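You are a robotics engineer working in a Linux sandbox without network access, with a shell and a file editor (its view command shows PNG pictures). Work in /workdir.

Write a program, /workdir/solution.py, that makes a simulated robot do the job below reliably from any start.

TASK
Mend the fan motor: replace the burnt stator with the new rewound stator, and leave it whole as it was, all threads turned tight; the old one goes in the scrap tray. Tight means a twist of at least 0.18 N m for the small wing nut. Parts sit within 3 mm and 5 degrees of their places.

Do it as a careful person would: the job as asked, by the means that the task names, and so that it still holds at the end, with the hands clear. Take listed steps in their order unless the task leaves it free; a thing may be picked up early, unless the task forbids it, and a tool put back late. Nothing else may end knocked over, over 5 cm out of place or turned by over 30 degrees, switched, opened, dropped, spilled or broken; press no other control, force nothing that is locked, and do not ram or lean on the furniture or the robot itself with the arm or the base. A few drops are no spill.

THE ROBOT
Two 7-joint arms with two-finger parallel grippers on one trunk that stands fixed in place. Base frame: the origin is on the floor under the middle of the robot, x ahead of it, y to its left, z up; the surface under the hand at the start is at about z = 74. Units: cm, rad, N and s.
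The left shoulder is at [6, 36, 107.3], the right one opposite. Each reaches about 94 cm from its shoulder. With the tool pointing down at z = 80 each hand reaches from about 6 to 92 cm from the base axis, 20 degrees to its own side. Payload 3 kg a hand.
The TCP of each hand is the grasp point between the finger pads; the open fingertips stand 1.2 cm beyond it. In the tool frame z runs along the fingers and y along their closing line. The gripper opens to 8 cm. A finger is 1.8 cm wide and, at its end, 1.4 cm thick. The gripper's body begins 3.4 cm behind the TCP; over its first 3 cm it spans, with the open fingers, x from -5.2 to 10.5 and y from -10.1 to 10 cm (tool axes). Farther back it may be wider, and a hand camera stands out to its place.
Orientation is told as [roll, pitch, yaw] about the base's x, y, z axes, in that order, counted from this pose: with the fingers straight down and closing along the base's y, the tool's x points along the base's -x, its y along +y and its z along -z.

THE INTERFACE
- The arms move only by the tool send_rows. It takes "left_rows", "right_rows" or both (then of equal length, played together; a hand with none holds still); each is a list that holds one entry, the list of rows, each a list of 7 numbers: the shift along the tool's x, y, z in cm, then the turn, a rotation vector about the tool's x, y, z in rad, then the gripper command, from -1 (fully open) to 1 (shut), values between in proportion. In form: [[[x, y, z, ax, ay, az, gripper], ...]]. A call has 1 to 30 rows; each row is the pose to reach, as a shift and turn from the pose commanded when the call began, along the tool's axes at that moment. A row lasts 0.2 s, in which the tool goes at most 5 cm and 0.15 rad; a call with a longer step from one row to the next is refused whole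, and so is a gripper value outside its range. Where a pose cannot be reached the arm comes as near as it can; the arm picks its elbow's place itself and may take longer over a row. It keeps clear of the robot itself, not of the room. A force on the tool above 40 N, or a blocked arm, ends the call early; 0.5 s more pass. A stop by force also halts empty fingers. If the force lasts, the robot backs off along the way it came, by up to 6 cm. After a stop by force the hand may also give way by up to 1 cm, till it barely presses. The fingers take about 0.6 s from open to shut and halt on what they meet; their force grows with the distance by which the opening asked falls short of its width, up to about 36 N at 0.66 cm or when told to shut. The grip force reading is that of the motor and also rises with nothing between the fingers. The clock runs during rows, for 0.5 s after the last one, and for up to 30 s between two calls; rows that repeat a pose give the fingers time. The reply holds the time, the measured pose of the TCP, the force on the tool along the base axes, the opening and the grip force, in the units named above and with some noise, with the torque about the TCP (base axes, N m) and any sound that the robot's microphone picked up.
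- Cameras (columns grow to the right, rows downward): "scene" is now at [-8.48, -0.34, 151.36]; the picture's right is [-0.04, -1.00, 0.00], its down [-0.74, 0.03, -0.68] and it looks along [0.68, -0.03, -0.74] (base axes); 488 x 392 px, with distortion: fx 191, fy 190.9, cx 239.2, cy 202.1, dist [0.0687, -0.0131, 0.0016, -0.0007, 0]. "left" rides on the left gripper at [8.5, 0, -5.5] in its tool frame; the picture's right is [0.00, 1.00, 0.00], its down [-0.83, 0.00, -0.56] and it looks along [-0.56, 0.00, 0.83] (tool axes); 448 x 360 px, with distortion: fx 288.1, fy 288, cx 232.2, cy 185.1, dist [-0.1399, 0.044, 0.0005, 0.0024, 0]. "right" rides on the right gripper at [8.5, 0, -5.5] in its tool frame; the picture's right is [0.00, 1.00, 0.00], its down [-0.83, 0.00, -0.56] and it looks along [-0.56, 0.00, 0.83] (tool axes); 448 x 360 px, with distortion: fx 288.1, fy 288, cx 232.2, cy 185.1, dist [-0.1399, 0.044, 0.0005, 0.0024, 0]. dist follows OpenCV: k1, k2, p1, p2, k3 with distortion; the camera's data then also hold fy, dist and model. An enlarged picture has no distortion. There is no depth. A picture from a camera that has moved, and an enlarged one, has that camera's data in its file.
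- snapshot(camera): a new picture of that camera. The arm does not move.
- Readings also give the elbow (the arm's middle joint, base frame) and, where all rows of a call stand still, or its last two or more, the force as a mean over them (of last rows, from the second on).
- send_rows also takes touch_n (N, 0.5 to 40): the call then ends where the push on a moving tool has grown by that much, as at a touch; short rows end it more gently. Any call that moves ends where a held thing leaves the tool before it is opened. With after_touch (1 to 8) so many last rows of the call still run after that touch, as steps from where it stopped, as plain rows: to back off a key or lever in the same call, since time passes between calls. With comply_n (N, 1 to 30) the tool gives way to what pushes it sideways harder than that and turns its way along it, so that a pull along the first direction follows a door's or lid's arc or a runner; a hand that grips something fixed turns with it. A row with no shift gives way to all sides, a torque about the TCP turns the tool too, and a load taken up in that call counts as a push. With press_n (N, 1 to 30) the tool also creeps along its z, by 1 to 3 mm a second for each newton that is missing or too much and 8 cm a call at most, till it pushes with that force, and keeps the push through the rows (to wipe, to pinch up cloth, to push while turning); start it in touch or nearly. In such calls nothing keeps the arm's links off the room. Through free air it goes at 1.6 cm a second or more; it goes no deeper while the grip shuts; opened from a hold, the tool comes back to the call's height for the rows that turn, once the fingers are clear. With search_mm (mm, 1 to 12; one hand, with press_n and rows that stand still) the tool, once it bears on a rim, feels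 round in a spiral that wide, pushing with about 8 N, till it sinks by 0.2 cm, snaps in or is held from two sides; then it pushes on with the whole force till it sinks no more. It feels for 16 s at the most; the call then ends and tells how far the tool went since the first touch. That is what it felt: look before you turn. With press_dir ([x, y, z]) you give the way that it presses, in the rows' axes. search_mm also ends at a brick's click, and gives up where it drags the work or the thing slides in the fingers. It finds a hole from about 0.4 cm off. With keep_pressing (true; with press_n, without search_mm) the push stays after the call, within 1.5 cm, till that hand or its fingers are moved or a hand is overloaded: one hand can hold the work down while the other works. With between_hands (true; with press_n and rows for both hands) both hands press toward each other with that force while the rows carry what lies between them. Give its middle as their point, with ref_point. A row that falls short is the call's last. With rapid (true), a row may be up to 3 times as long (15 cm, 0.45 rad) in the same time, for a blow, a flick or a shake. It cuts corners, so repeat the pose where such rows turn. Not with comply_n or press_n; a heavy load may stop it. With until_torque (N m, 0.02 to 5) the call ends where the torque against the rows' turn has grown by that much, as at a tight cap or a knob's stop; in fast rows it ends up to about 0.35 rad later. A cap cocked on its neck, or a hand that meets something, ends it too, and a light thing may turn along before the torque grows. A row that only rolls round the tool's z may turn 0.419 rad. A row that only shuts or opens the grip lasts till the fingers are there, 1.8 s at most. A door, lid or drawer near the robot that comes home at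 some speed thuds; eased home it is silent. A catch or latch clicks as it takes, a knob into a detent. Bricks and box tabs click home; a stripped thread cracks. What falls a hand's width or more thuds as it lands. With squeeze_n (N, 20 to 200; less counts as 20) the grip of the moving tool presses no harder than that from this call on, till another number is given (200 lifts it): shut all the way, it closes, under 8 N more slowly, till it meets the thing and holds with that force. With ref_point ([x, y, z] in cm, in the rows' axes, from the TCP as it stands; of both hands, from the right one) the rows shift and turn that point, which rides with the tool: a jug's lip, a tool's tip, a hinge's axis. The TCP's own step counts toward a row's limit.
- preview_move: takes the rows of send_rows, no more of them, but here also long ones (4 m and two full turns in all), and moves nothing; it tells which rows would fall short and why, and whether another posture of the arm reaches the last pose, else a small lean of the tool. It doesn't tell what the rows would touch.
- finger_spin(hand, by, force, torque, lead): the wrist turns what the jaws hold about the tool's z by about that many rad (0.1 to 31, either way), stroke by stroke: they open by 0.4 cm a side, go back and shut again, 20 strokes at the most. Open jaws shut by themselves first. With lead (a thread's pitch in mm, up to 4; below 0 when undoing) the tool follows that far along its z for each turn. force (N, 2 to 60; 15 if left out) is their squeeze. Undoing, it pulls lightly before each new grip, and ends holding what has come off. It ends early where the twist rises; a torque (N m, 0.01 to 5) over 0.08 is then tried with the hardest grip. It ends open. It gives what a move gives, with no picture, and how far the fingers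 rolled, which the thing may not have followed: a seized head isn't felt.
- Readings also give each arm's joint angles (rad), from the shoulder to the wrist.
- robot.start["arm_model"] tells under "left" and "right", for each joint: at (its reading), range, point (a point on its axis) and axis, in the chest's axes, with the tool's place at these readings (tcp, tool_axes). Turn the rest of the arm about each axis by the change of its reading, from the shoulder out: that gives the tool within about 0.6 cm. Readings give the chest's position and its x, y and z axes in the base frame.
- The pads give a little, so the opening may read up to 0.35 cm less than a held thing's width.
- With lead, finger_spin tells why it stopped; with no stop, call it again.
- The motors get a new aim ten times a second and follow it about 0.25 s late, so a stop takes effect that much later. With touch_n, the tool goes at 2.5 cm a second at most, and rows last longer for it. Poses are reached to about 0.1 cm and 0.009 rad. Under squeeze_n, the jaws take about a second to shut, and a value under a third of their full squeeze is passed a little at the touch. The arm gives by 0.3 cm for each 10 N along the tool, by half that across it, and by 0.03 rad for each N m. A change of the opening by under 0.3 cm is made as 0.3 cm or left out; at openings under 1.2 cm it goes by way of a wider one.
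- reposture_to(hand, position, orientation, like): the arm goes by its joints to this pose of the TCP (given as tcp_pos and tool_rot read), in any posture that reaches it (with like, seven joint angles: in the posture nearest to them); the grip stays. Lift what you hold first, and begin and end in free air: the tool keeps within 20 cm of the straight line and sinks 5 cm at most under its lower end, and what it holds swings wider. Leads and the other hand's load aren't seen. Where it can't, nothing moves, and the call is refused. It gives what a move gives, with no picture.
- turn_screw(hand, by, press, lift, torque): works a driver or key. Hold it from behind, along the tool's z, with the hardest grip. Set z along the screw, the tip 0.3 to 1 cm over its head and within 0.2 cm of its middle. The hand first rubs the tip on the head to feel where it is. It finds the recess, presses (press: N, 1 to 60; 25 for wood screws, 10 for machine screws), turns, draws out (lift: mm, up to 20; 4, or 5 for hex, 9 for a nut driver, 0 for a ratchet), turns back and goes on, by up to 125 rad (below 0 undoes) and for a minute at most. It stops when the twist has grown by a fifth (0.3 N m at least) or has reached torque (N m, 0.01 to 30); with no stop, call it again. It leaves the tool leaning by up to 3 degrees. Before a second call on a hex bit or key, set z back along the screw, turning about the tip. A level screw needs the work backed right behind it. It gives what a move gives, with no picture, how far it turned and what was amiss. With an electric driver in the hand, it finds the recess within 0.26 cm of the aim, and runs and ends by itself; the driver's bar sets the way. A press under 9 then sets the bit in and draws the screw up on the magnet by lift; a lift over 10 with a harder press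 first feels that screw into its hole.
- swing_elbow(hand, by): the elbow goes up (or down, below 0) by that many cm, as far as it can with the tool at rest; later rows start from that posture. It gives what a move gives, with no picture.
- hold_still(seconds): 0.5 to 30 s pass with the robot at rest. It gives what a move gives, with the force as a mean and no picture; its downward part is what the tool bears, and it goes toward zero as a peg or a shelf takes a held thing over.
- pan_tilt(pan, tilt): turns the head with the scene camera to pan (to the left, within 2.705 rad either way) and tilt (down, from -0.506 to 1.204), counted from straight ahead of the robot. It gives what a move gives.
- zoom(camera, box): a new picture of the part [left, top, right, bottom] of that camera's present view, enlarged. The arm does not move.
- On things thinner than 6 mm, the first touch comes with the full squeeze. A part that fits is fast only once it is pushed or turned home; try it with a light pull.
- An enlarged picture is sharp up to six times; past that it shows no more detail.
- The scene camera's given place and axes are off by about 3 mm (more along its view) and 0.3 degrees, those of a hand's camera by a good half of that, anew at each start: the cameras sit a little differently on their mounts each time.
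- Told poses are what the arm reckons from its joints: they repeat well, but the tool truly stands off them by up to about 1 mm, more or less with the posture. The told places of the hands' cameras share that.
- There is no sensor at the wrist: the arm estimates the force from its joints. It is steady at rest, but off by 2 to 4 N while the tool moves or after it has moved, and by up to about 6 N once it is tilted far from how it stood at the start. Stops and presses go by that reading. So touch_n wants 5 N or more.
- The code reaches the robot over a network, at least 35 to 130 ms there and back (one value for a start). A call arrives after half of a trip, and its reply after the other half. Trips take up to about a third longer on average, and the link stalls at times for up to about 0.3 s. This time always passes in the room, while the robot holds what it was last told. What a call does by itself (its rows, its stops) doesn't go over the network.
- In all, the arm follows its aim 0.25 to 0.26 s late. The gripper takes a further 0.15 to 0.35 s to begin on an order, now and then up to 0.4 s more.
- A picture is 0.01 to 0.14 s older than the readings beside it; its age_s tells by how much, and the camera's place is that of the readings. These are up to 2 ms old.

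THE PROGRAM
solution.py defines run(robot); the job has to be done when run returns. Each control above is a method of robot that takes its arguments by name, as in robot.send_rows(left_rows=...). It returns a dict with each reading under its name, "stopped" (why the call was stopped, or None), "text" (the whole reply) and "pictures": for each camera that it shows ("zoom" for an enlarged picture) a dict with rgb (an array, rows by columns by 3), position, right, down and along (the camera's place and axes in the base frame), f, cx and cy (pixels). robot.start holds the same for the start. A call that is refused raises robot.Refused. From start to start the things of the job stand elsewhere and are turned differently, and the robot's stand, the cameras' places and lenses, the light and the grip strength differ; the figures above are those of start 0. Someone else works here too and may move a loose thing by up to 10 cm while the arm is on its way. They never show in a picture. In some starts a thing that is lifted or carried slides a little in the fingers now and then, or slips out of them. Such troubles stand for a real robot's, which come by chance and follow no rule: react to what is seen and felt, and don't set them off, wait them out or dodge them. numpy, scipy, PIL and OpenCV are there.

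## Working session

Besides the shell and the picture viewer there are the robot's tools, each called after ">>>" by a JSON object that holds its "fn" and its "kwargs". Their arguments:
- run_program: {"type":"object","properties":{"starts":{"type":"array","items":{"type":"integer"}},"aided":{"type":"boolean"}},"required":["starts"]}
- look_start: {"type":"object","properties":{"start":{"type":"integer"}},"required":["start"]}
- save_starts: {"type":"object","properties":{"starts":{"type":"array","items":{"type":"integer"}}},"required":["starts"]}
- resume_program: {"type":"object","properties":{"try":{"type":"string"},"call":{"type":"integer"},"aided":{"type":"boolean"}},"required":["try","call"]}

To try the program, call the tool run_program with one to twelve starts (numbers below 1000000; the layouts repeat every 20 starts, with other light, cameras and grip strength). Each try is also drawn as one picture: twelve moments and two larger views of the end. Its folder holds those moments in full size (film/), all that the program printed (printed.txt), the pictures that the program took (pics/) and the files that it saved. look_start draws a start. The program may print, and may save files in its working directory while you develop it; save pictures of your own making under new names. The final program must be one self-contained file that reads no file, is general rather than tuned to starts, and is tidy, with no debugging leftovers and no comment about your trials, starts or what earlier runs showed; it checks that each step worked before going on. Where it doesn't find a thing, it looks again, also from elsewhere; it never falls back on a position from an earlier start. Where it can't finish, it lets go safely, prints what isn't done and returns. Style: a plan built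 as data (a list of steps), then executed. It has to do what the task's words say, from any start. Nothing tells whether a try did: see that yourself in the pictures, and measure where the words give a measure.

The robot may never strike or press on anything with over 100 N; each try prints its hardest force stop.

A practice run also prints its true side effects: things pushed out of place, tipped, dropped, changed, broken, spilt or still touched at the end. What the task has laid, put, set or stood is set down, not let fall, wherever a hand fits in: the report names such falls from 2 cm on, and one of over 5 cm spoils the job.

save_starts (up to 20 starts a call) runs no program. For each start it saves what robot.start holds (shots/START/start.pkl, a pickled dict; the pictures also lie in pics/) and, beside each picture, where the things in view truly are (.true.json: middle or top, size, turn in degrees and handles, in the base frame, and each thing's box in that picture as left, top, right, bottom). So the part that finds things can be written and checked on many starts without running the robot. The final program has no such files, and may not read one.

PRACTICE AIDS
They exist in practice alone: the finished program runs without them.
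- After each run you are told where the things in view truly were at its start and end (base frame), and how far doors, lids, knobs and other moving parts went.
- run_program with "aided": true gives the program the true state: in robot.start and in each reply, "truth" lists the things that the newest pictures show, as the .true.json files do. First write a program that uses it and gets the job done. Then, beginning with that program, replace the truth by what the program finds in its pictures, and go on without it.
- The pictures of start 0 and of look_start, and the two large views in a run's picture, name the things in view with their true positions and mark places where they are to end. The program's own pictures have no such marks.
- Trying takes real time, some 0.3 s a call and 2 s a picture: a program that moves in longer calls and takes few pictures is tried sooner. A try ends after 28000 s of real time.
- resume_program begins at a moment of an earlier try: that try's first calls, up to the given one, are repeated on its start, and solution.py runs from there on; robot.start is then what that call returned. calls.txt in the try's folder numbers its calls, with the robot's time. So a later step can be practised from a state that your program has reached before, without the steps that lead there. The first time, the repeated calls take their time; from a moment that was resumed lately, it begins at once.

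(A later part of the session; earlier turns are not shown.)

```bash
cd /workdir && sed -n 1,500p src/d_job.py
```

```text
# ---------------------------------------------------------------- the bench

MARGINS = (2.0, 1.2, 0.6, 0.2)
STATIONS = ((0, 0), None, (-8, 20), (-8, -20), (14, 8), (-14, 0))


class Bench:
    """Knows where the things are, and moves the hands among them."""

    def __init__(self, robot):
        self.link = Link(robot)
        self.arms = [Arm(self.link, 'left'), Arm(self.link, 'right')]
        self.eyes = {arm: Camera(self.link, arm.side, arm) for arm in self.arms}
        self.head = Camera(self.link, 'scene')
        self.table = 74.0
        self.room = None    # for each cell of AREA, its distance from the bench's edge
        self.things = {}
        self.places = {}    # where the parts belong, in the housing's frame
        self.searches = 0
        self.used = deque(maxlen=6)    # the latest poses in which a fallen thing was taken or let go

    # ---- where things are

    @property
    def housing(self):
        return self.things['housing']

    def add(self, name, kind, pose, mounted=False):
        self.things[name] = Thing(name, kind, pose, mounted)
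        return self.things[name]

    def others(self, thing):
        for arm in self.arms:
            if arm.load:
                arm.load.pose = arm.pose @ arm.hold.inv()
        return [other for other in self.things.values() if other is not thing]

    def terrain(self, margin, without=(), floor=-1.0, berth=0.0, trim=0.0):
        """The things that no hand holds, with the margin round each.

        Loose parts get a further berth. Things that are known only roughly are trimmed.
        """
        left_out = [*without, *(arm.load for arm in self.arms)]
        return Terrain({thing: margin + berth * (thing.name in self.places and not thing.mounted) - trim * (thing.kind not in OUTLINES)
                        for thing in self.things.values() if thing not in left_out}, self.table + floor)

    def place_of(self, thing):
        return self.housing.pose @ self.places[thing.name]

    def measure(self, arm, thing, spread=None):
        """Measures the thing with that hand's camera. Tells whether it is seen."""
        others = self.others(thing)
        pose = self.eyes[arm].measure(thing.kind, thing.pose, spread or thing.spread, others)
        if pose:
            thing.pose, thing.spread = pose, RESTING
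        return bool(pose)

    def see_load(self, arm):
        """Measures how the thing sits in the fingers, farther afield while it does not fit well. Tells whether it is seen."""
        thing, others = arm.load, self.others(arm.load)
        least = OUTLINES[thing.kind].least
        best, guess = least, thing.pose
        for spread in (HELD, SLID, SWUNG):
            score, pose = self.eyes[arm].fit(thing.kind, guess, spread, others)
            if score > best:
                best, thing.pose = score + 0.03, pose
            if best > least + 0.12:
                break
        arm.take(thing)
        return best > least

    def check_load(self, arm):
        if not self.see_load(arm):
            raise Trouble(f'the {arm.load.name} is not seen in the fingers')

    def move_motor(self, point, yaw):
        shift = upright(level(point) + up(self.table), yaw) @ upright(self.housing.pose.p, self.housing.pose.yaw).inv()
        for thing in self.things.values():
            if thing.mounted:
                thing.pose = shift @ thing.pose

    def see_motor(self, arm, spread=CREPT):
        """Measures the motor, which may creep in its cradle, by its cover or else by its housing."""
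        part = self.things['cover'] if self.things['cover'].mounted else self.housing
        pose = self.eyes[arm].measure(part.kind, self.place_of(part), spread, self.others(part))
        if not pose:
            raise Trouble('the motor is not seen')
        self.move_motor(pose.p, pose.yaw)

    def inspect(self, thing, spread=None):
        """Measures a thing from above, or looks for it."""
        for _ in range(3):
            if self.measure(self.look_over(thing.pose.p, 27), thing, spread):
                return
            self.find(thing)
        raise Trouble(f'the {thing.name} is not seen from above')

    # ---- searching

    def look_over(self, point, height):
        """Brings a free hand's camera over the point, or as near as it gets. Tells the arm."""
        for arm in sorted(self.arms, key=lambda arm: norm(arm.shoulder - point)):
            x, y = np.clip(point[0], 36, 70), np.clip(point[1] * arm.sign + 4, -12, 50) * arm.sign
            pose = hand_pose((x, y, self.table + height), arm.sign * 90 * DEG, 40 * DEG)
            if not arm.load and self.reaches(arm, [pose]):
                self.travel(arm, pose, 8)
                return arm
        raise Trouble('no hand can look there')

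    def oddities(self, camera, known):
        """The camera's view of the bench, and the cells that show neither the mat nor a known thing."""
        view = camera.look(AREA[::20, ::20].reshape(-1, 3) + up(self.table))
        shown, mat = bare_mat(view, AREA + up(self.table))
        if self.room is None:
            self.room = bench_of(mat)
        odd = shown & ~mat & (self.room > 1.5)
        screens = [(t.pose, [(x, y, radius, -2, top) for x, y, radius, top in t.shape.columns]) for t in known]
        odd[odd] = ~screened(AREA[odd] + up(self.table), view.pose.p, screens + view.screens, 0.55)
        return view, odd

    def nooks(self, thing):
        """Points on and close round the things near this one's last place, each at the height of what is there."""
        floors = cv2.morphologyEx(self.terrain(0, [thing], 0).under(AREA), cv2.MORPH_OPEN, np.ones((9, 9)))
        near = (self.terrain(4.5, [thing], 0).under(AREA) > self.table + 0.1) & (norm(AREA - level(thing.pose.p)) < 17)
        return (AREA + floors[..., None] * up(1))[::12, ::12][near[::12, ::12]]

    def sightings(self, camera, thing, support):
        """Scored poses in which the camera sees such a thing: on the open mat, in its place, and on or by other things."""
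        others, extent = self.others(thing), OUTLINES[thing.kind].extent
        reach = 0.6 * extent + 1.5
        view, odd = self.oddities(camera, [other for other in others if other.kind in OUTLINES])

        def spotted(points, count):
            points = sorted(filter(view.shows, points), key=lambda point: norm(level(point - thing.pose.p)))
            return (camera.spot(thing.kind, point, reach, self.table, self.room, others) for point in points[:count])

        blots = blobs(odd, 0.45 * extent, reach)
        yield from spotted([view.ground(view.project(point + up(self.table)), self.table + support) for point in blots], 8)
        if thing.name in self.places:
            way, floor = (thing.shape.entry - thing.shape.seat) / 2, (thing.pose @ OUTLINES[thing.kind].points)[:, 2].min()
            yield camera.fit(thing.kind, self.place_of(thing).moved(up(way)), Spread(max(extent / 2, 0.8), way + 0.5, 12, 180), others)
            yield from spotted([level(thing.pose.p) + up(max(floor, self.table)), *self.nooks(thing)], 30)

    def lookouts(self, thing, camera):
        """That camera as it stands, then cameras over the thing's last place, in the head and round about. No two searches look alike."""
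        if camera:
            yield camera
        self.searches += 1
        point = thing.pose.p + 4 * toward(2.4 * self.searches)
        for station in STATIONS:
            if station is None:
                self.clear_hands()
            yield self.eyes[self.look_over(point + (*station, 0), 30)] if station else self.head

    def find(self, thing, camera=None, support=0.0):
        """Looks for the thing. A faint likeness of a part counts only once other views have shown no better one."""
        outline, twins = OUTLINES[thing.kind], [other for other in self.others(thing) if other.kind == thing.kind]
        best, pose, doubt = outline.least, None, 0.1 * (thing.name in self.places)
        for camera in self.lookouts(thing, camera):
            for score, option in self.sightings(camera, thing, support):
                if score > best and all(norm(level(option.p - twin.pose.p)) > 1.5 for twin in twins):
                    best, pose = score, option
                if best > outline.least + 0.2 - doubt / 2:
                    break
            if pose and best > outline.least + doubt:
                return self.note_find(thing, pose)
            doubt = max(doubt - 0.05, 0)
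        raise Trouble(f'the {thing.name} is not to be seen')

    def note_find(self, thing, pose):
        period = OUTLINES[thing.kind].period
        if pose.tilt < 30 * DEG and period:
            pose = pose @ upright(up(0), wrap(pose.yaw, thing.pose.yaw, period) - pose.yaw)
        thing.pose, thing.spread = pose, ROUGH
        if thing.name in self.places:
            thing.mounted = norm(level(pose.p - self.place_of(thing).p)) < 0.6 and pose.tilt < 20 * DEG

    # ---- moving about

    def other(self, arm):
        return self.arms[arm is self.arms[0]]

    def travel(self, arm, goal, opening=None):
        """Goes to the goal, no higher over the things than it has to."""
        if goal is not arm.home:
            self.rest(self.other(arm))
        points = hand_points(max(arm.width, opening or 0))
        if arm.load:
            points = np.vstack([points, arm.hold.inv() @ arm.load.underside()])
        terrain = self.terrain(1.2, berth=0 if arm.load else 6)
        route = arm.route(arm.pose, goal)
        need = np.array([pose.p[2] + terrain.overlap(pose @ points) + (1.2 if arm.load else 2.2) for pose in route])
        apart = abs(np.arange(len(route))[:, None] - np.arange(len(route)))
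        heights = (need - 0.8 * np.maximum(apart - 4, 0)).max(1)
        route = [pose.moved(up(max(height - pose.p[2], 0))) for pose, height in zip(route, heights)]
        if route[0].p[2] > arm.pose.p[2] + 0.3:
            arm.go(route[0], 2.5)
        if opening is not None:
            arm.opening = opening
        arm.follow(route[2:-1:2] + route[-1:], 3.5)
        if route[-1].p[2] > goal.p[2] + 0.1 and goal is not arm.home:
            arm.go(goal, 1.5)

    def rest(self, arm):
        if norm(level(arm.pose.p - arm.home.p)) > 3 or arm.pose.p[2] < arm.home.p[2] - 3 or arm.pose.gap(arm.home)[1] > 0.2:
            self.travel(arm, arm.home)
            arm.unwind()

    def clear_hands(self):
        for arm in self.arms:
            self.rest(arm)

    def reaches(self, arm, poses):
        self.rest(self.other(arm))
        if abs(arm.joints[2]) > 1.6 and not arm.load:
            self.rest(arm)
        return arm.reaches(poses)

    def effort(self, arm, pose):
        """How awkward the pose is for the arm."""
        leaning = pose.R[2, 2] > -0.87 and pose.R[2, 0] > 0
        yaw = arm.yaw_of(pose) * arm.sign / DEG
        awkward = abs(yaw - 90) / 45 if leaning else abs(yaw + 30) / 135
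        stretch = norm(level(pose.p - arm.shoulder))
        if abs(yaw + 50) > 174 or stretch > 80 or pose.p[1] * arm.sign < -28:
            return np.inf
        if awkward > 1.01:
            awkward = 2.5 if -0.97 < pose.R[2, 2] < -0.75 else np.inf
        wrist = pose @ up(-21)
        cramped, far_out = max(32 - norm(level(wrist - arm.shoulder)), 0), max(abs(wrist[1]) - 52, 0)
        return awkward ** 2 + stretch / 30 + cramped / 2 + far_out / 4

    def grips(self, thing):
        """Ways to hold the thing: arms, with tool poses in the thing's own frame."""
        shape = thing.shape
        yaws = shape.grip_yaws or np.arange(0, 360, 10) * DEG - thing.pose.yaw
        return [(arm, hand_pose(shape.grip, yaw, shape.lean)) for arm in self.arms for yaw in yaws]

    def crowding(self, thing):
        """A function that rates a pose of the hand, opened for that thing, by how near it comes to the other things."""
        hand, terrains = hand_points(thing.shape.opening), [self.terrain(margin, [thing]) for margin in MARGINS]
        return lambda pose: next((0.3 * k * k for k, terrain in enumerate(terrains) if terrain.clearance(pose, hand) > MARGINS[k] / 2), np.inf)

    def choose(self, thing, targets, ways):
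        """An arm, a hold and one of the targets, with room for the hand at both ends. None if there is no such way."""
        crowding, options, best = self.crowding(thing), [], []
        for arm, hold in ways:
            start = 0 if arm.load else self.effort(arm, thing.pose @ hold) + crowding(thing.pose @ hold)
            if start < np.inf:
                options += [(start + cost + self.effort(arm, target @ hold), arm, hold, target) for cost, target in targets]
        for cost, arm, hold, target in sorted(options, key=first):
            if cost >= (best[-1][0] if len(best) == 80 else np.inf):
                break
            best = sorted(best + [(cost + crowding(target @ hold), arm, hold, target)], key=first)[:80]
        for cost, arm, hold, target in best[:3] + best[3::6]:
            source, goal = thing.pose @ hold, target @ hold
            if cost < np.inf and self.reaches(arm, [source.moved(up(8)), source, source.moved(up(8)), goal.moved(up(8)), goal]):
                return arm, hold, target
        return None

    def free_points(self, thing):
        """Points on the mat with their costs, which grow with the way from the motor and near the edge and other things."""
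        radius = thing.shape.radius
        heights = self.terrain(0, [thing]).under(AREA) - self.table
        to_any, to_tall = (depth_within(heights < height) for height in (0, 4.5))
        costs = norm(AREA - level(self.place_of(thing).p)) / 20
        for distance, wanted in ((self.room, 16), (to_any - radius, 7), (to_tall, 12)):
            costs += (np.maximum(wanted - distance, 0) / 5) ** 2
        usable = (to_any > radius + 1.2) & (self.room > radius + 1)
        usable, costs, points = (grid[::7, ::7] for grid in (usable, costs, AREA + up(self.table)))
        return sorted(zip(costs[usable], points[usable]), key=first)[:120]

    def spots(self, thing):
        return [(cost + abs(turn) / 3, upright(point, thing.pose.yaw + turn))
                for cost, point in self.free_points(thing) for turn in np.arange(-90, 91, 30) * DEG]

    def seats(self, thing):
        """The thing's place in the motor, in each of the turns that it may have there."""
        place = self.place_of(thing)
        turns = [0.0] if thing.kind in ('cover', 'capacitor') else np.arange(-180, 180, 15) * DEG
        return [(0.0, place.turned(turn)) for turn in turns]

    # ---- taking and setting down

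    def hover(self, thing):
        """How far over its hold a thing is looked at."""
        if thing.mounted and thing.shape.lean:
            return self.table + 18.5 - thing.pose.p[2] - thing.shape.grip[2]
        return {'nut': 4.5, 'cover': 9.0}.get(thing.kind, 6.5)

    def look_down_on(self, arm, thing, hold):
        """Hovers over the hold and measures the thing from there. Tells whether it lies as was thought."""
        before = thing.pose
        self.travel(arm, (thing.pose @ hold).moved(up(self.hover(thing))), thing.shape.opening)
        if not self.measure(arm, thing):
            self.find(thing, self.eyes[arm])
            return False
        far, bent = before.gap(thing.pose)
        return far < 1.2 and bent < 10 * DEG

    def way_for(self, thing, targets):
        """An arm, a hold and one of the targets. A thing that lies badly for that is first set right."""
        for _ in range(6):
            way = thing.pose.tilt < 40 * DEG and self.choose(thing, targets(thing), self.grips(thing))
            if way:
                return way
            if not thing.mounted:
                self.set_right(thing)
        raise Trouble(f'no hand has room to move the {thing.name}')

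    def approach(self, thing, targets):
        """Brings a hand over the thing, ready to take it to one of the targets."""
        for _ in range(4):
            arm, hold, target = self.way_for(thing, targets)
            if self.look_down_on(arm, thing, hold):
                return arm, hold, target
        raise Trouble(f'the {thing.name} does not lie ready to be taken')

    def grasp(self, arm, thing, hold):
        def pose():
            held = thing.pose @ hold
            return hand_pose(held.p, held.yaw, thing.shape.lean) if thing.pose.tilt < 6 * DEG else held

        touched = arm.go(pose().moved(up(2.2)), 0.5, touch_n=12)
        if not (touched or thing.mounted or self.measure(arm, thing)):
            self.find(thing)
            raise Trouble(f'the {thing.name} was no longer under the hand')
        if touched or arm.follow([pose().moved(up(2.2)), pose().moved(up(0.25))], 0.5, touch_n=12):
            raise Trouble(f'the fingers met something at the {thing.name}')
        self.shut_on(arm, thing, pose())

    def shut_on(self, arm, thing, pose, any_width=False):
        arm.settle(pose, 0.07)
        arm.set_fingers(0)
        if not (self.grips_now(arm, thing) or any_width and arm.width > 0.15):
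            raise Trouble(f'the fingers missed the {thing.name}')
        arm.take(thing)

    def grips_now(self, arm, thing):
        return abs(arm.width - thing.shape.grip_width) < 0.3

    def lift(self, arm):
        """Draws the load straight up, off whatever it sits on."""
        thing, start = arm.load, arm.pose
        clear = self.table + thing.shape.entry + 0.8 - (start @ arm.hold.inv()).p[2] if thing.mounted else 3.0
        if arm.go(start.moved(up(0.8)), 0.3, touch_n=12 if thing.kind == 'nut' else 35):
            self.let_go(arm)
            raise Trouble(f'the {thing.name} does not come free')
        arm.go(start.moved(up(max(clear, 1.5))), 1.2)
        thing.mounted = False

    def pick_up(self, arm, thing, hold):
        self.grasp(arm, thing, hold)
        self.lift(arm)
        self.check_load(arm)

    def release(self, arm):
        """Lets the load go and rises. Tells whether it is seen where it was left."""
        thing = arm.load
        thing.pose, arm.load = arm.pose @ arm.hold.inv(), None
        arm.set_fingers(thing.shape.opening)
        arm.shift(up(self.hover(thing)))
        return self.measure(arm, thing)

    def touch_down(self, arm, goal):
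        """Lowers the hand to the goal, or till it is sure to bear on something."""
        for newtons in (6, 9, 12):
            arm.go(goal.moved(up(-0.6)), 0.2, touch_n=newtons)
            if arm.pose.p[2] < goal.p[2] + 0.35:
                return

    def set_down(self, arm, target):
        thing = arm.load
        self.travel(arm, (target @ arm.hold).moved(up(1.5)))
        self.see_load(arm)
        goal = target @ arm.hold
        goal = goal.moved(up(max(self.table + tip_depth(goal) - goal.p[2], 0)))
        arm.go(goal.moved(up(0.8)), 0.7)
        self.touch_down(arm, goal)
        if not self.release(arm):
            self.find(thing, self.eyes[arm])

    def target_for_load(self, arm, targets):
        way = self.choose(arm.load, targets(arm.load), [(arm, arm.hold)])
        return way and way[2]

    def lay_aside(self, arm):
        target = arm.load.pose.tilt < 20 * DEG and self.target_for_load(arm, self.spots)
        if not target:
            return self.tip_up(arm)
        self.set_down(arm, target)

    # ---- a thing that has fallen over, or lies too close to another

    def first_with_room(self, thing, options):
        """Of options (cost, arm, tool pose, opening), the best for which the hand has room and reach. Those used lately are left out."""
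        options, tried = sorted((option for option in options if option[0] < np.inf), key=first), list(self.used)
        for terrain in (self.terrain(0.2, [thing], 0.15, trim=trim) for trim in (0, 1.2, 2.4)):
            for _, arm, pose, opening in options:
                if len(tried) > 40 or any(arm is other and norm(pose.p - old.p) < 2 and pose.gap(old)[1] < 17 * DEG for other, old in tried):
                    continue
                if terrain.clearance(pose, hand_points(opening)) > 0:
                    if self.reaches(arm, [pose.moved(up(8)), pose]):
                        return arm, pose, opening
                    tried.append((arm, pose))
        self.used.clear()
        raise Trouble(f'no hand has room to set the {thing.name} right')

    def odd_grips(self, thing):
        """Holds with a level closing line, down to what the thing lies on. Those cost least in which it can best be stood up."""
        points, (wings, _, axis) = thing.pose @ OUTLINES[thing.kind].points, thing.pose.R.T
        waist, floor = thing.pose @ vec(*(thing.shape.waist or thing.shape.grip)), points[:, 2].min()
        across = np.cross(up(1), axis) if abs(axis[2]) < 0.9 else wings
        for turn, lean, aside in product(np.arange(0, 360, 15) * DEG, np.arange(-30, 50, 10) * DEG, np.arange(-2, 2.1, 0.4)):
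            yaw = np.arctan2(across[1], across[0]) + turn
            pose = hand_pose(waist + aside * toward(yaw), yaw, lean)
            pose = pose.moved(up(max(floor + tip_depth(pose) + 0.05 - waist[2], 0)))
            (x, y, z), (off, _, ahead) = (pose.inv() @ points).T, pose.inv() @ waist
            y, between_pads = y[(abs(x) < 1.1) & (z < TIP)], (abs(x) < 0.7) & (z < TIP - 0.2)
            if between_pads.mean() > 0.08 and np.ptp(y) < 6.8:
                pose = pose.moved(pose.R[:, 1] * (y.min() + y.max()) / 2)
                top = pose.R.T @ axis
                lean_back = np.clip(np.arctan2(top[0], -top[2]), -30 * DEG, 50 * DEG)
                tilt_left = np.arccos(np.clip(top @ (np.sin(lean_back), 0, -np.cos(lean_back)), -1, np.cos(15 * DEG)))
                cost = 10 * tilt_left + 2 * abs(lean) + 6 * abs(top[1]) + abs(np.sin(2 * turn)) + 3 * abs(off) + 3 * max(ahead - 0.7, 0)
                for arm in self.arms:
                    yield cost + self.effort(arm, pose), arm, pose, np.ptp(y) + 1.2

    def set_right(self, thing):
        """Takes the thing any way that there is room for, and stands it on a free spot."""
        arm, pose, _ = self.first_with_room(thing, self.odd_grips(thing))
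        if not self.look_down_on(arm, thing, thing.pose.inv() @ pose):
            return
        arm, pose, opening = self.first_with_room(thing, self.odd_grips(thing))
        self.used.append((arm, pose))
        self.travel(arm, pose.moved(up(self.hover(thing))), opening)
        arm.go(pose.moved(up(2.2)), 0.5, touch_n=12)
        arm.settle(pose.moved(up(2.0)), 0.07)
        if pose.p[2] - tip_depth(pose) < self.table + 0.3:
            self.touch_down(arm, pose)
            arm.ease()
        else:
            arm.go(pose, 0.3, touch_n=8)
        self.shut_on(arm, thing, arm.pose, any_width=True)
        self.lift(arm)
        self.see_load(arm)
        self.tip_up(arm)

    def tip_up(self, arm):
        """Sets the load down as nearly upright as the hand can lean, on a free spot from which it can go to its seat."""
        thing, crowding, options = arm.load, self.crowding(arm.load), []
        onward = [(hand, hold) for hand, hold in self.grips(thing)[::1 if thing.shape.grip_yaws else 3]
                  if any(self.effort(hand, seat @ hold) < np.inf for _, seat in self.seats(thing))]
        for (cost, point), yaw in product(self.free_points(thing)[:90:3], np.arange(-135, 136, 45) * DEG):
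            poses = [hand_pose(point, yaw, lean * DEG) for lean in range(-40, 61, 5)]
            lying = [pose @ arm.hold.inv() for pose in poses]
            standing = upright(point, min(lying, key=lambda pose: pose.tilt).yaw)
            cost += min([9, *(self.effort(hand, standing @ hold) + crowding(standing @ hold) for hand, hold in onward)])
            for pose, turned in zip(poses, lying):
                pose = pose.moved(up(max(point[2] - (turned @ OUTLINES[thing.kind].points)[:, 2].min(), tip_depth(pose))))
                options.append((cost + 12 * max(turned.tilt, 8 * DEG) + abs(pose.R[2, 0]) + self.effort(arm, pose), arm, pose, arm.width + 1.5))
        _, goal, opening = self.first_with_room(thing, options)
        self.used.append((arm, goal))
        self.travel(arm, goal.moved(up(2)))
        self.touch_down(arm, goal)
        thing.pose, arm.load = arm.pose @ arm.hold.inv(), None
        arm.set_fingers(min(opening, 8))
        arm.shift(up(6))
        arm.set_fingers(8)
        self.find(thing, self.eyes[arm])

    # ---- after a mishap

    def let_go(self, arm):
        """Opens the fingers a little and draws the hand up."""
        if arm.load:
            arm.load.pose, arm.load = arm.pose @ arm.hold.inv(), None
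        arm.ease()
        arm.set_fingers(min(arm.width + 1.5, 8))
        arm.shift(up(3), slack=4)

    def free_hands(self):
        """Sets down what is held, and tells what was lost."""
        lost = []
        for arm in self.arms:
            thing = arm.load
            if thing and arm.width < 0.12:
                lost.append(thing)
            elif thing and not (thing.kind == 'bearing' and thing.mounted and thing.pose.p[2] < self.table + thing.shape.entry - 0.3):
                self.lift(arm)
                self.lay_aside(arm)
            if arm.pose.gap(arm.home)[0] > 3:
                self.let_go(arm)
        return lost

    def recover(self):
        for thing in self.free_hands():
            self.find(thing)
```

```bash
cd /workdir && sed -n 500,982p src/d_job.py
```

```text
# ---------------------------------------------------------------- the job

NUTS = ('first nut', 'second nut', 'third nut')
SWING = 95 * DEG
DEEP_GRIP = 1.05


class Job(Bench):
    def __init__(self, robot):
        super().__init__(robot)
        self.turns = dict.fromkeys(NUTS, 0.0)    # how far each nut is off its seat

    # ---- looking round

    def prepare(self):
        for arm in self.arms:
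            self.eyes[arm].calibrate()
            arm.shift(up(max(arm.home.p[2] - arm.pose.p[2], 0)))
        self.clear_hands()

    def discover(self, name, kind, support):
        """Finds a thing that has not been seen yet, resting that high over the bench."""
        thing = Thing(name, kind, upright((55, 0, self.table)))
        self.things.pop(name, None)
        self.clear_hands()
        self.find(thing, self.head, support)
        return self.add(name, kind, upright(level(thing.pose.p) + up(self.table + support), thing.pose.yaw))

    def survey_motor(self):
        self.things, self.places = {'leaflet': self.things['leaflet']}, {}
        cover = self.discover('cover', 'cover', SHAPES['cover'].seat)
        arm = self.look_over(cover.pose.p, 23)
        if not self.measure(arm, cover, Spread(2.5, 2.0, 1, 60)):
            raise Trouble('the cover is not seen from above')
        self.table = cover.pose.p[2] - cover.shape.seat
        motor = upright(level(cover.pose.p) + up(self.table), wrap(cover.pose.yaw, 0, 120 * DEG))
        parts = {'housing': 'housing', 'burnt stator': 'stator', 'bearing': 'bearing', 'thrust ring': 'ring', 'cover': 'cover',
                 'capacitor': 'capacitor', **dict.fromkeys(NUTS, 'nut')}
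        for name, kind in parts.items():
            aside = STUD_RADIUS * toward(STUD_ANGLES[NUTS.index(name)]) if kind == 'nut' else 0
            self.places[name] = upright(aside + up(SHAPES[kind].seat))
            self.add(name, kind, motor @ self.places[name], True).spread = RESTING
        capacitor = self.things['capacitor']
        guesses = [capacitor.pose.turned(turn * DEG) for turn in range(0, 360, 30)]
        score, capacitor.pose = max((self.eyes[arm].fit('capacitor', guess, RESTING, self.others(capacitor)) for guess in guesses), key=first)
        if score < OUTLINES['capacitor'].least:
            raise Trouble('the capacitor is not seen')

    def survey_bench(self):
        self.places.pop('rewound stator', None)
        tray, stator = self.discover('tray', 'tray', 0.0), self.discover('rewound stator', 'stator', 1.0)
        self.inspect(tray, FLAT)
        self.inspect(stator)
        if stator.pose.p[2] > self.table + 0.9:
            self.add('block', 'block', upright(level(stator.pose.p) + up(self.table)))
        self.clear_hands()
        self.places['rewound stator'] = self.places['burnt stator']
        for number, point in enumerate(blobs(self.oddities(self.head, self.others(None))[1], 4, 2)):
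            self.add(f'lump {number}', 'lump', upright(point + up(self.table)))

    def note_turn(self, name):
        """Notes from close by which way a part points, so as to put it back the same way."""
        thing = self.things[name]
        self.approach(thing, self.spots)
        self.places[name] = upright(self.places[name].p, thing.pose.yaw - self.housing.pose.yaw)

    # ---- the wing nuts

    def nut_hand(self, nut):
        """An arm, and the yaw at which its fingers close along the rim of the cover at that stud."""
        place = self.place_of(nut)
        outward = np.arctan2(*(place.p - self.housing.pose.p)[1::-1])
        options = []
        for arm in self.arms:
            for middle in (outward, outward + np.pi):
                poses = [self.wrench_pose(place, middle + turn) for turn in (0, -SWING, SWING)]
                efforts = [self.effort(arm, pose) for pose in poses]
                if max(efforts) < np.inf:
                    options.append((efforts[0] / 4 + norm(level(place.p - arm.shoulder)) / 10, arm, middle, poses))
        for _, arm, middle, poses in sorted(options, key=first):
            if self.reaches(arm, poses):
                return arm, middle
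        raise Trouble(f'no hand can work the {nut.name}')

    def see_stud(self, arm, nut, kind, guess, spread, others):
        """Measures a nut or its bare stud, and learns from it how the motor is turned."""
        pose = self.eyes[arm].measure(kind, guess, spread, others)
        if pose:
            motor = self.housing.pose
            self.move_motor(motor.p, motor.yaw + np.cross(self.place_of(nut).p - motor.p, pose.p - motor.p)[2] / STUD_RADIUS ** 2)
        return pose

    def see_nut(self, arm, nut, middle):
        """Measures a nut on its stud, from a side that shows its wings, and tells how high it sits."""
        heading, turns = nut.pose.yaw, self.turns[nut.name]
        for yaw in sorted(middle + vec(0, -55, 55) * DEG, key=lambda yaw: max(abs(np.cos(yaw - heading)), 0.6)):
            self.travel(arm, hand_pose(self.place_of(nut).p + up(6.2), yaw), nut.shape.opening)
            self.see_motor(arm, SHIFTED)
            pose = self.see_stud(arm, nut, 'nut', upright(self.place_of(nut).p + up(PITCH * turns), heading), SPUN, self.others(nut))
            if pose:
                nut.pose = pose
                self.turns[nut.name] = min(turns + wrap(pose.yaw - heading, 0, np.pi) / (2 * np.pi), THREAD) if turns else 0.0
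                return pose.p[2] - self.table
        self.find(nut)
        raise Trouble(f'the {nut.name} is not seen on its stud')

    def crank(self, arm, nut, yaw, angle):
        """Runs the nut along its thread, with the shut fingers circling the stud behind a wing."""
        way, stud = np.sign(angle), nut.pose.p
        wing = wrap(nut.pose.yaw, 0, np.pi)
        start, end = wing - way * 90 * DEG, wing + angle - way * 60 * DEG
        path = []
        for phase in np.linspace(start, end, int(abs(end - start) / (30 * DEG)) + 2):
            radii = np.linspace(1, 3.2, 111)
            beyond = np.maximum(radii[:, None] * abs(toward(phase - yaw))[:2] - (0.9, 1.4), 0)
            radius = radii[np.argmax(norm(beyond) >= 1.0)]
            rise = NUT_SEAT + PITCH * np.clip(self.turns[nut.name] + (phase - start) / (2 * np.pi), 0, THREAD)
            path.append(hand_pose(level(stud) + radius * toward(phase) + up(self.table + rise + 2.05), yaw))
        arm.opening = 0
        arm.go(path[0].moved(up(4.5)))
        arm.go(path[0], 1.2)
        self.turns[nut.name] = min(self.turns[nut.name] + angle / (2 * np.pi), THREAD)
        nut.pose = upright(level(stud) + up(path[-1].p[2] - 2.05), wing + angle)
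        arm.follow(path[1:] + [path[-1], path[-1].moved(up(2))])

    def wrench_pose(self, nut_pose, yaw):
        """The fingers flat on the wings, with the hand leaning outward so that it swings over the shaft."""
        outward = level(nut_pose.p - self.housing.pose.p)
        lean = spin(8 * DEG * np.cross(up(1), outward / norm(outward)))
        return Pose(nut_pose.p + up(1.3), lean) @ hand_pose(up(0.85), yaw)

    def wrench(self, name, angle, step, limit=np.inf):
        """Turns the nut in steps, by that angle or till the twist reaches the limit. Tells whether it did reach it."""
        nut, way = self.things[name], np.sign(angle)
        arm, middle = self.nut_hand(nut)
        self.see_nut(arm, nut, middle)
        idle, twists, rest = [], [], abs(angle)
        while rest > 0:
            yaw = wrap(nut.pose.yaw, middle - way * (SWING - 90 * DEG), np.pi)
            grip = self.wrench_pose(nut.pose, yaw)
            if not idle:
                for turn in (24, 16, 8, 0):
                    arm.follow(arm.route(arm.pose, self.wrench_pose(nut.pose, yaw + way * turn * DEG).moved(up(2 + turn / 16)), 4, 8 * DEG)[1:])
                    idle.append(arm.twist)
            arm.follow(arm.route(arm.pose, grip, 0.8, 8 * DEG)[1:])
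            arm.settle(grip, 0.07)
            arm.set_fingers(0)
            if not 0.15 < arm.width < 1.0:
                raise Trouble(f'the fingers do not lie flat on the {name}')
            stroke = min(rest, SWING - way * (yaw - middle))
            for turn in np.linspace(0, stroke, max(int(np.ceil(stroke / step - 0.01)), 1) + 1)[1:]:
                pose = self.wrench_pose(nut.pose, yaw + way * turn)
                arm.follow(arm.route(arm.pose, pose, 1, 8 * DEG)[1:] + [pose])
                twists.append(-way * (arm.twist - np.mean(idle)))
                tight = twists[-1] > limit + 0.25 or sum(twists[-3:]) > 3 * limit
                if tight:
                    break
            nut.pose = upright(nut.pose.p, yaw + way * turn)
            self.turns[name] += way * turn / (2 * np.pi)
            arm.set_fingers(nut.shape.opening)
            rest = 0 if tight else rest - stroke
        arm.shift(up(2.5))
        return tight

    def slacken(self, name):
        self.wrench(name, 120 * DEG, 60 * DEG)

    def unscrew(self, name):
        nut = self.things[name]
        if not nut.mounted:
            return self.take_off(name)
        arm, middle = self.nut_hand(nut)
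        height = self.see_nut(arm, nut, middle)
        for _ in range(3):
            turns = np.ceil(max(THREAD - self.turns[name], (NUT_FREE - height) / PITCH, 2))
            self.crank(arm, nut, middle, 2 * np.pi * turns + (middle + 70 * DEG - nut.pose.yaw) % np.pi)
            height = self.see_nut(arm, nut, middle)
            yaw = wrap(nut.pose.yaw + 90 * DEG, middle, np.pi)
            if height > NUT_FREE - 0.2 and abs(yaw - middle) < 60 * DEG:
                self.pick_up(arm, nut, nut.pose.inv() @ hand_pose(nut.pose @ vec(*nut.shape.grip), yaw))
                return self.lay_aside(arm)
        raise Trouble(f'the {name} does not come up its stud')

    def start_nut(self, nut, middle):
        """Sets the nut on the end of its stud."""
        def on_stud(_):
            return [(0.0, upright(self.place_of(nut).p + up(NUT_FREE - NUT_SEAT), middle + turn * DEG)) for turn in (-145, 35)]

        arm, hold, target = self.approach(nut, on_stud)
        self.pick_up(arm, nut, hold)
        height = self.table + STUD_TOP + 0.5
        self.travel(arm, upright(level(target.p) + up(height + 2), target.yaw) @ arm.hold)
        self.see_motor(arm, SHIFTED)
        arm.go(upright(level(self.place_of(nut).p) + up(height + 0.7), target.yaw) @ arm.hold, 1.0)
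        stud = self.see_stud(arm, nut, 'stud', self.place_of(nut), Spread(1.0, 0.15, 0.5, 0), [nut])
        if not stud:
            raise Trouble(f'the stud for the {nut.name} is not seen')
        seat = upright(level(stud.p) + up(target.p[2]), target.yaw)
        self.line_up(arm, seat, height)
        nut.mounted, self.turns[nut.name] = True, THREAD
        self.lower_onto(arm, seat, 0.1)
        self.release(arm)

    def screw_on(self, name):
        """Puts the nut on and runs it down onto the cover."""
        nut = self.things[name]
        arm, middle = self.nut_hand(nut)
        if not nut.mounted:
            self.start_nut(nut, middle)
        if self.turns[name] > 1:
            if self.see_nut(arm, nut, middle) > NUT_FREE + 0.25:
                nut.mounted = False
                raise Trouble(f'the {name} does not sit on its stud')
            self.crank(arm, nut, middle, -2 * np.pi * (self.turns[name] - 0.5))
        self.wrench(name, -2 * np.pi * max(self.turns[name] - 0.03, 0.02), 25 * DEG, 0.2)

    def tighten(self, name):
        if not self.wrench(name, -6 * np.pi, 6 * DEG, 0.3):
            raise Trouble(f'the {name} does not come tight')
        if self.things[name].pose.p[2] > self.table + NUT_SEAT + 0.35:
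            raise Trouble(f'the {name} is tight above its seat')

    # ---- the bearing

    def slide(self, arm, bearing, poses, **options):
        """Moves the bearing along the shaft, and sees how far it has followed the fingers."""
        arm.load = None
        try:
            stopped = arm.send(poses, **options)
        except Trouble:
            stopped = True
        if self.grips_now(arm, bearing):
            bearing.pose = upright((arm.pose @ arm.hold.inv()).p, bearing.pose.yaw)
        if not self.measure(arm, bearing, SLIDING):
            raise Trouble('the bearing is not seen on the shaft')
        arm.hold = bearing.pose.inv() @ arm.pose
        return stopped

    def regrip(self, arm, bearing, height):
        arm.ease()
        arm.set_fingers(bearing.shape.opening)
        self.shut_on(arm, bearing, hand_pose(bearing.pose.p + up(height), arm.pose.yaw, LEAN))

    def stator_hangs(self, arm):
        """Whether the stator has come up with the bearing: as felt, and as seen while the shaft's end is in view."""
        seat = self.place_of(self.things['burnt stator'])
        if abs(arm.force[2]) > 4.5 or not 8 < arm.pose.p[2] - seat.p[2] < SHAFT_TOP:
            return arm.force[2] < -4.5
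        pose = self.eyes[arm].measure('shaft', seat, SHAFT, [])
        return not pose or pose.p[2] > seat.p[2] + 0.4

    def draw_up(self, arm, bearing):
        """Works the bearing up with quick twists to and fro, under which it drags with less than the stator's weight."""
        axis, yaw = level(arm.pose.p), arm.pose.yaw
        for _ in range(60):
            start = hand_pose(axis + up(arm.pose.p[2]), yaw, LEAN)
            turns = [12 * DEG, -12 * DEG] * 13 + [0, 0]
            self.slide(arm, bearing, [start.moved(up(0.025 * k)).turned(turn) for k, turn in enumerate(turns)], rapid=True)
            for _ in range(40):
                if not self.stator_hangs(arm):
                    break
                self.slide(arm, bearing, [arm.pose.moved(up(-0.12))])
            if self.grips_now(arm, bearing) and bearing.pose.p[2] > self.table + bearing.shape.entry + 0.3:
                bearing.mounted = False
                return arm.take(bearing)
            if not self.grips_now(arm, bearing) or arm.hold.p[2] > DEEP_GRIP + 0.4:
                self.regrip(arm, bearing, DEEP_GRIP)
        raise Trouble('the bearing does not come off')

    def pull_off(self, name):
        """Takes the bearing deep between the fingers, from a side that leaves room for twisting between the studs."""
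        bearing = self.things[name]
        if not bearing.mounted:
            return self.take_off(name)
        self.see_motor(self.look_over(bearing.pose.p, 21))
        terrain = self.terrain(1.2, [bearing, self.things['burnt stator'], self.housing])
        for arm in sorted(self.arms, key=lambda arm: norm(arm.shoulder - bearing.pose.p)):
            pull = hand_pose(bearing.pose.p + up(DEEP_GRIP), self.housing.pose.yaw + arm.sign * 86 * DEG, LEAN)
            swung = [pull.turned(turn * DEG) for turn in (-12, 0, 12)]
            if all(terrain.overlap(pose @ HAND_BODY) < 0 for pose in swung) and self.reaches(arm, [pull.moved(up(8)), *swung]):
                break
        else:
            raise Trouble('no hand has room at the bearing')
        hold = bearing.pose.inv() @ pull
        if not self.look_down_on(arm, bearing, hold):
            raise Trouble('the bearing is not where it was')
        self.grasp(arm, bearing, hold)
        self.draw_up(arm, bearing)
        self.lay_aside(arm)

    def start_bearing(self, bearing):
        """Gets the bearing onto the end of the shaft, or a new hold on it where it is on already."""
        if bearing.mounted:
            arm, hold, _ = self.approach(bearing, self.seats)
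            self.grasp(arm, bearing, hold)
            return arm
        arm, _ = self.bring_over_seat(bearing)
        top = self.table + bearing.shape.entry
        arm.shift(up(-1.3), 0.25, touch_n=7)
        if (arm.pose @ arm.hold.inv()).p[2] > top - 0.25:
            arm.press(12, 3, search_mm=3)
        self.check_load(arm)
        if bearing.pose.p[2] > top - 0.25:
            raise Trouble('the bearing does not start on the shaft')
        return arm

    def push_on(self, name):
        """Fits the bearing, which drags on the shaft all the way down."""
        bearing = self.things[name]
        arm = self.start_bearing(bearing)
        seat, axis = self.place_of(bearing).p[2], level(arm.pose.p)
        for _ in range(16):
            before = bearing.pose.p[2]
            goal = Pose(axis + up(arm.pose.p[2] - min(before - seat + 0.7, 1.4)), arm.pose.R)
            stopped = self.slide(arm, bearing, arm.route(arm.pose, goal, 0.4)[1:], touch_n=float(np.clip(28 - arm.force[2], 8, 28)))
            if bearing.pose.p[2] < seat + 0.25 and (stopped or bearing.pose.p[2] > before - 0.1):
                break
            if not self.grips_now(arm, bearing) or arm.hold.p[2] < 1.2:
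                self.regrip(arm, bearing, bearing.shape.grip[2])
        arm.ease()
        arm.take(bearing)
        self.leave_seated(arm)

    # ---- the other parts

    def take_off(self, name, gap=5.5):
        """Lays a part aside. One that has come to lie low, and that far from the motor's axis, may stay there."""
        thing = self.things[name]
        away = norm(level(thing.pose.p - self.housing.pose.p)) - thing.shape.radius
        if thing.mounted or away < gap or thing.pose.p[2] > self.table + 7:
            arm, hold, _ = self.approach(thing, self.spots)
            self.pick_up(arm, thing, hold)
            self.lay_aside(arm)

    def move_clear(self, name):
        """Fetches a part that lies close by the motor, while the open motor leaves the most room for that."""
        self.take_off(name, 13)

    def scrap(self, name):
        stator, tray = self.things[name], self.things['tray']

        def in_tray(_):
            return [(0.0, upright(tray.pose.p + up(0.4), turn * DEG)) for turn in range(0, 360, 15)]

        arm, hold, target = self.approach(stator, in_tray)
        self.pick_up(arm, stator, hold)
        for _ in range(3):
            self.travel(arm, (target @ arm.hold).moved(up(4.5)))
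            if not self.measure(arm, tray, FLAT):
                self.find(tray)
            if norm(level(tray.pose.p - target.p)) < 0.8:
                break
            target = self.target_for_load(arm, in_tray)
            if not target:
                raise Trouble('the hand has no room over the tray')
        self.set_down(arm, target)
        if norm(level(stator.pose.p - tray.pose.p)) > 3.5 or stator.pose.p[2] > self.table + 1.5:
            raise Trouble('the burnt stator is not in the tray')

    def see_axis(self, arm, thing, pose):
        """Measures the bore or the shaft that the thing is to go to, with the hand turned as it will be then."""
        self.travel(arm, Pose(level(pose.p) + up(self.table + 21), pose.R))
        self.see_motor(arm)
        if thing.kind == 'stator':
            return self.housing.pose.p
        shaft = self.eyes[arm].measure('shaft', self.place_of(self.things['rewound stator']), SHAFT, [])
        if not shaft:
            raise Trouble('the shaft is not seen')
        return shaft @ up(SHAFT_TOP)

    def line_up(self, arm, seat, height):
        """Holds the load upright and right over its seat."""
        for _ in range(3):
            goal = Pose(level(seat.p) + up(height), seat.R) @ arm.hold
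            arm.go(goal, 1.0)
            arm.settle(goal)
            self.check_load(arm)
            if norm(level(arm.load.pose.p - seat.p)) < 0.06 and arm.load.pose.gap(seat)[1] < 0.7 * DEG:
                return

    def lower_onto(self, arm, seat, depth):
        """Lowers the load to that height over its seat, feeling for the way in where it meets a rim."""
        for newtons in (10, 12, 16, None):
            short = (arm.pose @ arm.hold.inv()).p[2] - seat.p[2] - depth
            arm.shift(up(-short - 0.25), 0.35, touch_n=7)
            if (arm.pose @ arm.hold.inv()).p[2] < seat.p[2] + depth + 0.2:
                return
            if newtons:
                arm.press(newtons, 3, search_mm=3)
                self.check_load(arm)
        raise Trouble(f'the {arm.load.name} does not go home')

    def bring_over_seat(self, thing):
        arm, hold, target = self.way_for(thing, self.seats)
        axis = self.see_axis(arm, thing, target @ hold)
        arm, hold, target = self.approach(thing, self.seats)
        self.pick_up(arm, thing, hold)
        seat = upright(level(axis) + up(target.p[2]), target.yaw)
        height = self.table + thing.shape.entry + 0.5
        self.travel(arm, Pose(level(seat.p) + up(height + 0.7), seat.R) @ arm.hold)
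        self.line_up(arm, seat, height)
        thing.mounted = True
        return arm, seat

    def leave_seated(self, arm):
        """Lets the load go, and checks that it sits in its place."""
        thing = arm.load
        if not self.release(arm):
            raise Trouble(f'the {thing.name} is not seen in the motor')
        off = thing.pose.p - self.place_of(thing).p
        if abs(off[2]) > 0.3 or norm(level(off)) > 0.5 or thing.pose.tilt > 3 * DEG:
            raise Trouble(f'the {thing.name} does not sit in its place')

    def fit(self, name):
        thing = self.things[name]
        if thing.mounted:
            self.take_off(name)
        arm, seat = self.bring_over_seat(thing)
        self.lower_onto(arm, seat, 0)
        self.leave_seated(arm)

    def lower_loads(self):
        """Sets whatever is still held straight down."""
        for arm in self.arms:
            if arm.load:
                arm.shift(up(self.table - arm.pose.p[2]), 0.5, touch_n=10)
                self.let_go(arm)


# ---------------------------------------------------------------- the plan

PLAN = [
    (Job.prepare,),
    (Job.discover, 'leaflet', 'leaflet', 0.0),
    (Job.survey_motor,),
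    (Job.survey_bench,),
    (Job.note_turn, 'capacitor'),
    (Job.take_off, 'capacitor'),
    *[(Job.slacken, NUTS[k]) for k in (1, 0, 2)],
    *[(Job.unscrew, NUTS[k]) for k in (2, 0, 1)],
    (Job.take_off, 'cover'),
    (Job.take_off, 'thrust ring'),
    (Job.pull_off, 'bearing'),
    (Job.scrap, 'burnt stator'),
    (Job.fit, 'rewound stator'),
    (Job.push_on, 'bearing'),
    (Job.fit, 'thrust ring'),
    *[(Job.move_clear, name) for name in (*NUTS, 'capacitor')],
    (Job.fit, 'cover'),
    *[(Job.screw_on, NUTS[k]) for k in (1, 0, 2)],
    *[(Job.tighten, NUTS[k]) for k in (2, 0, 1, 1, 0, 2)],
    (Job.fit, 'capacitor'),
    (Job.clear_hands,),
]
STAND_DOWN = [(Job.free_hands,), (Job.lower_loads,), (Job.clear_hands,)]


def title(step):
    return ' '.join([step[0].__name__.replace('_', ' '), *step[1:2]])


def attempt(job, step, tries=9):
    for number in range(tries):
        try:
            if number:
                job.recover()
            step[0](job, *step[1:])
            return True
        except (Trouble, ValueError, IndexError, cv2.error) as trouble:
            print(f'{title(step)}: {trouble}')
    return False


def run(robot):
    job = Job(robot)
    for number, step in enumerate(PLAN):
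        if not attempt(job, step):
            for last_step in STAND_DOWN:
                attempt(job, last_step, 1)
            print('Not done: ' + '; '.join(title(step) for step in PLAN[number:]))
            return
        print(f'done: {title(step)}')
```

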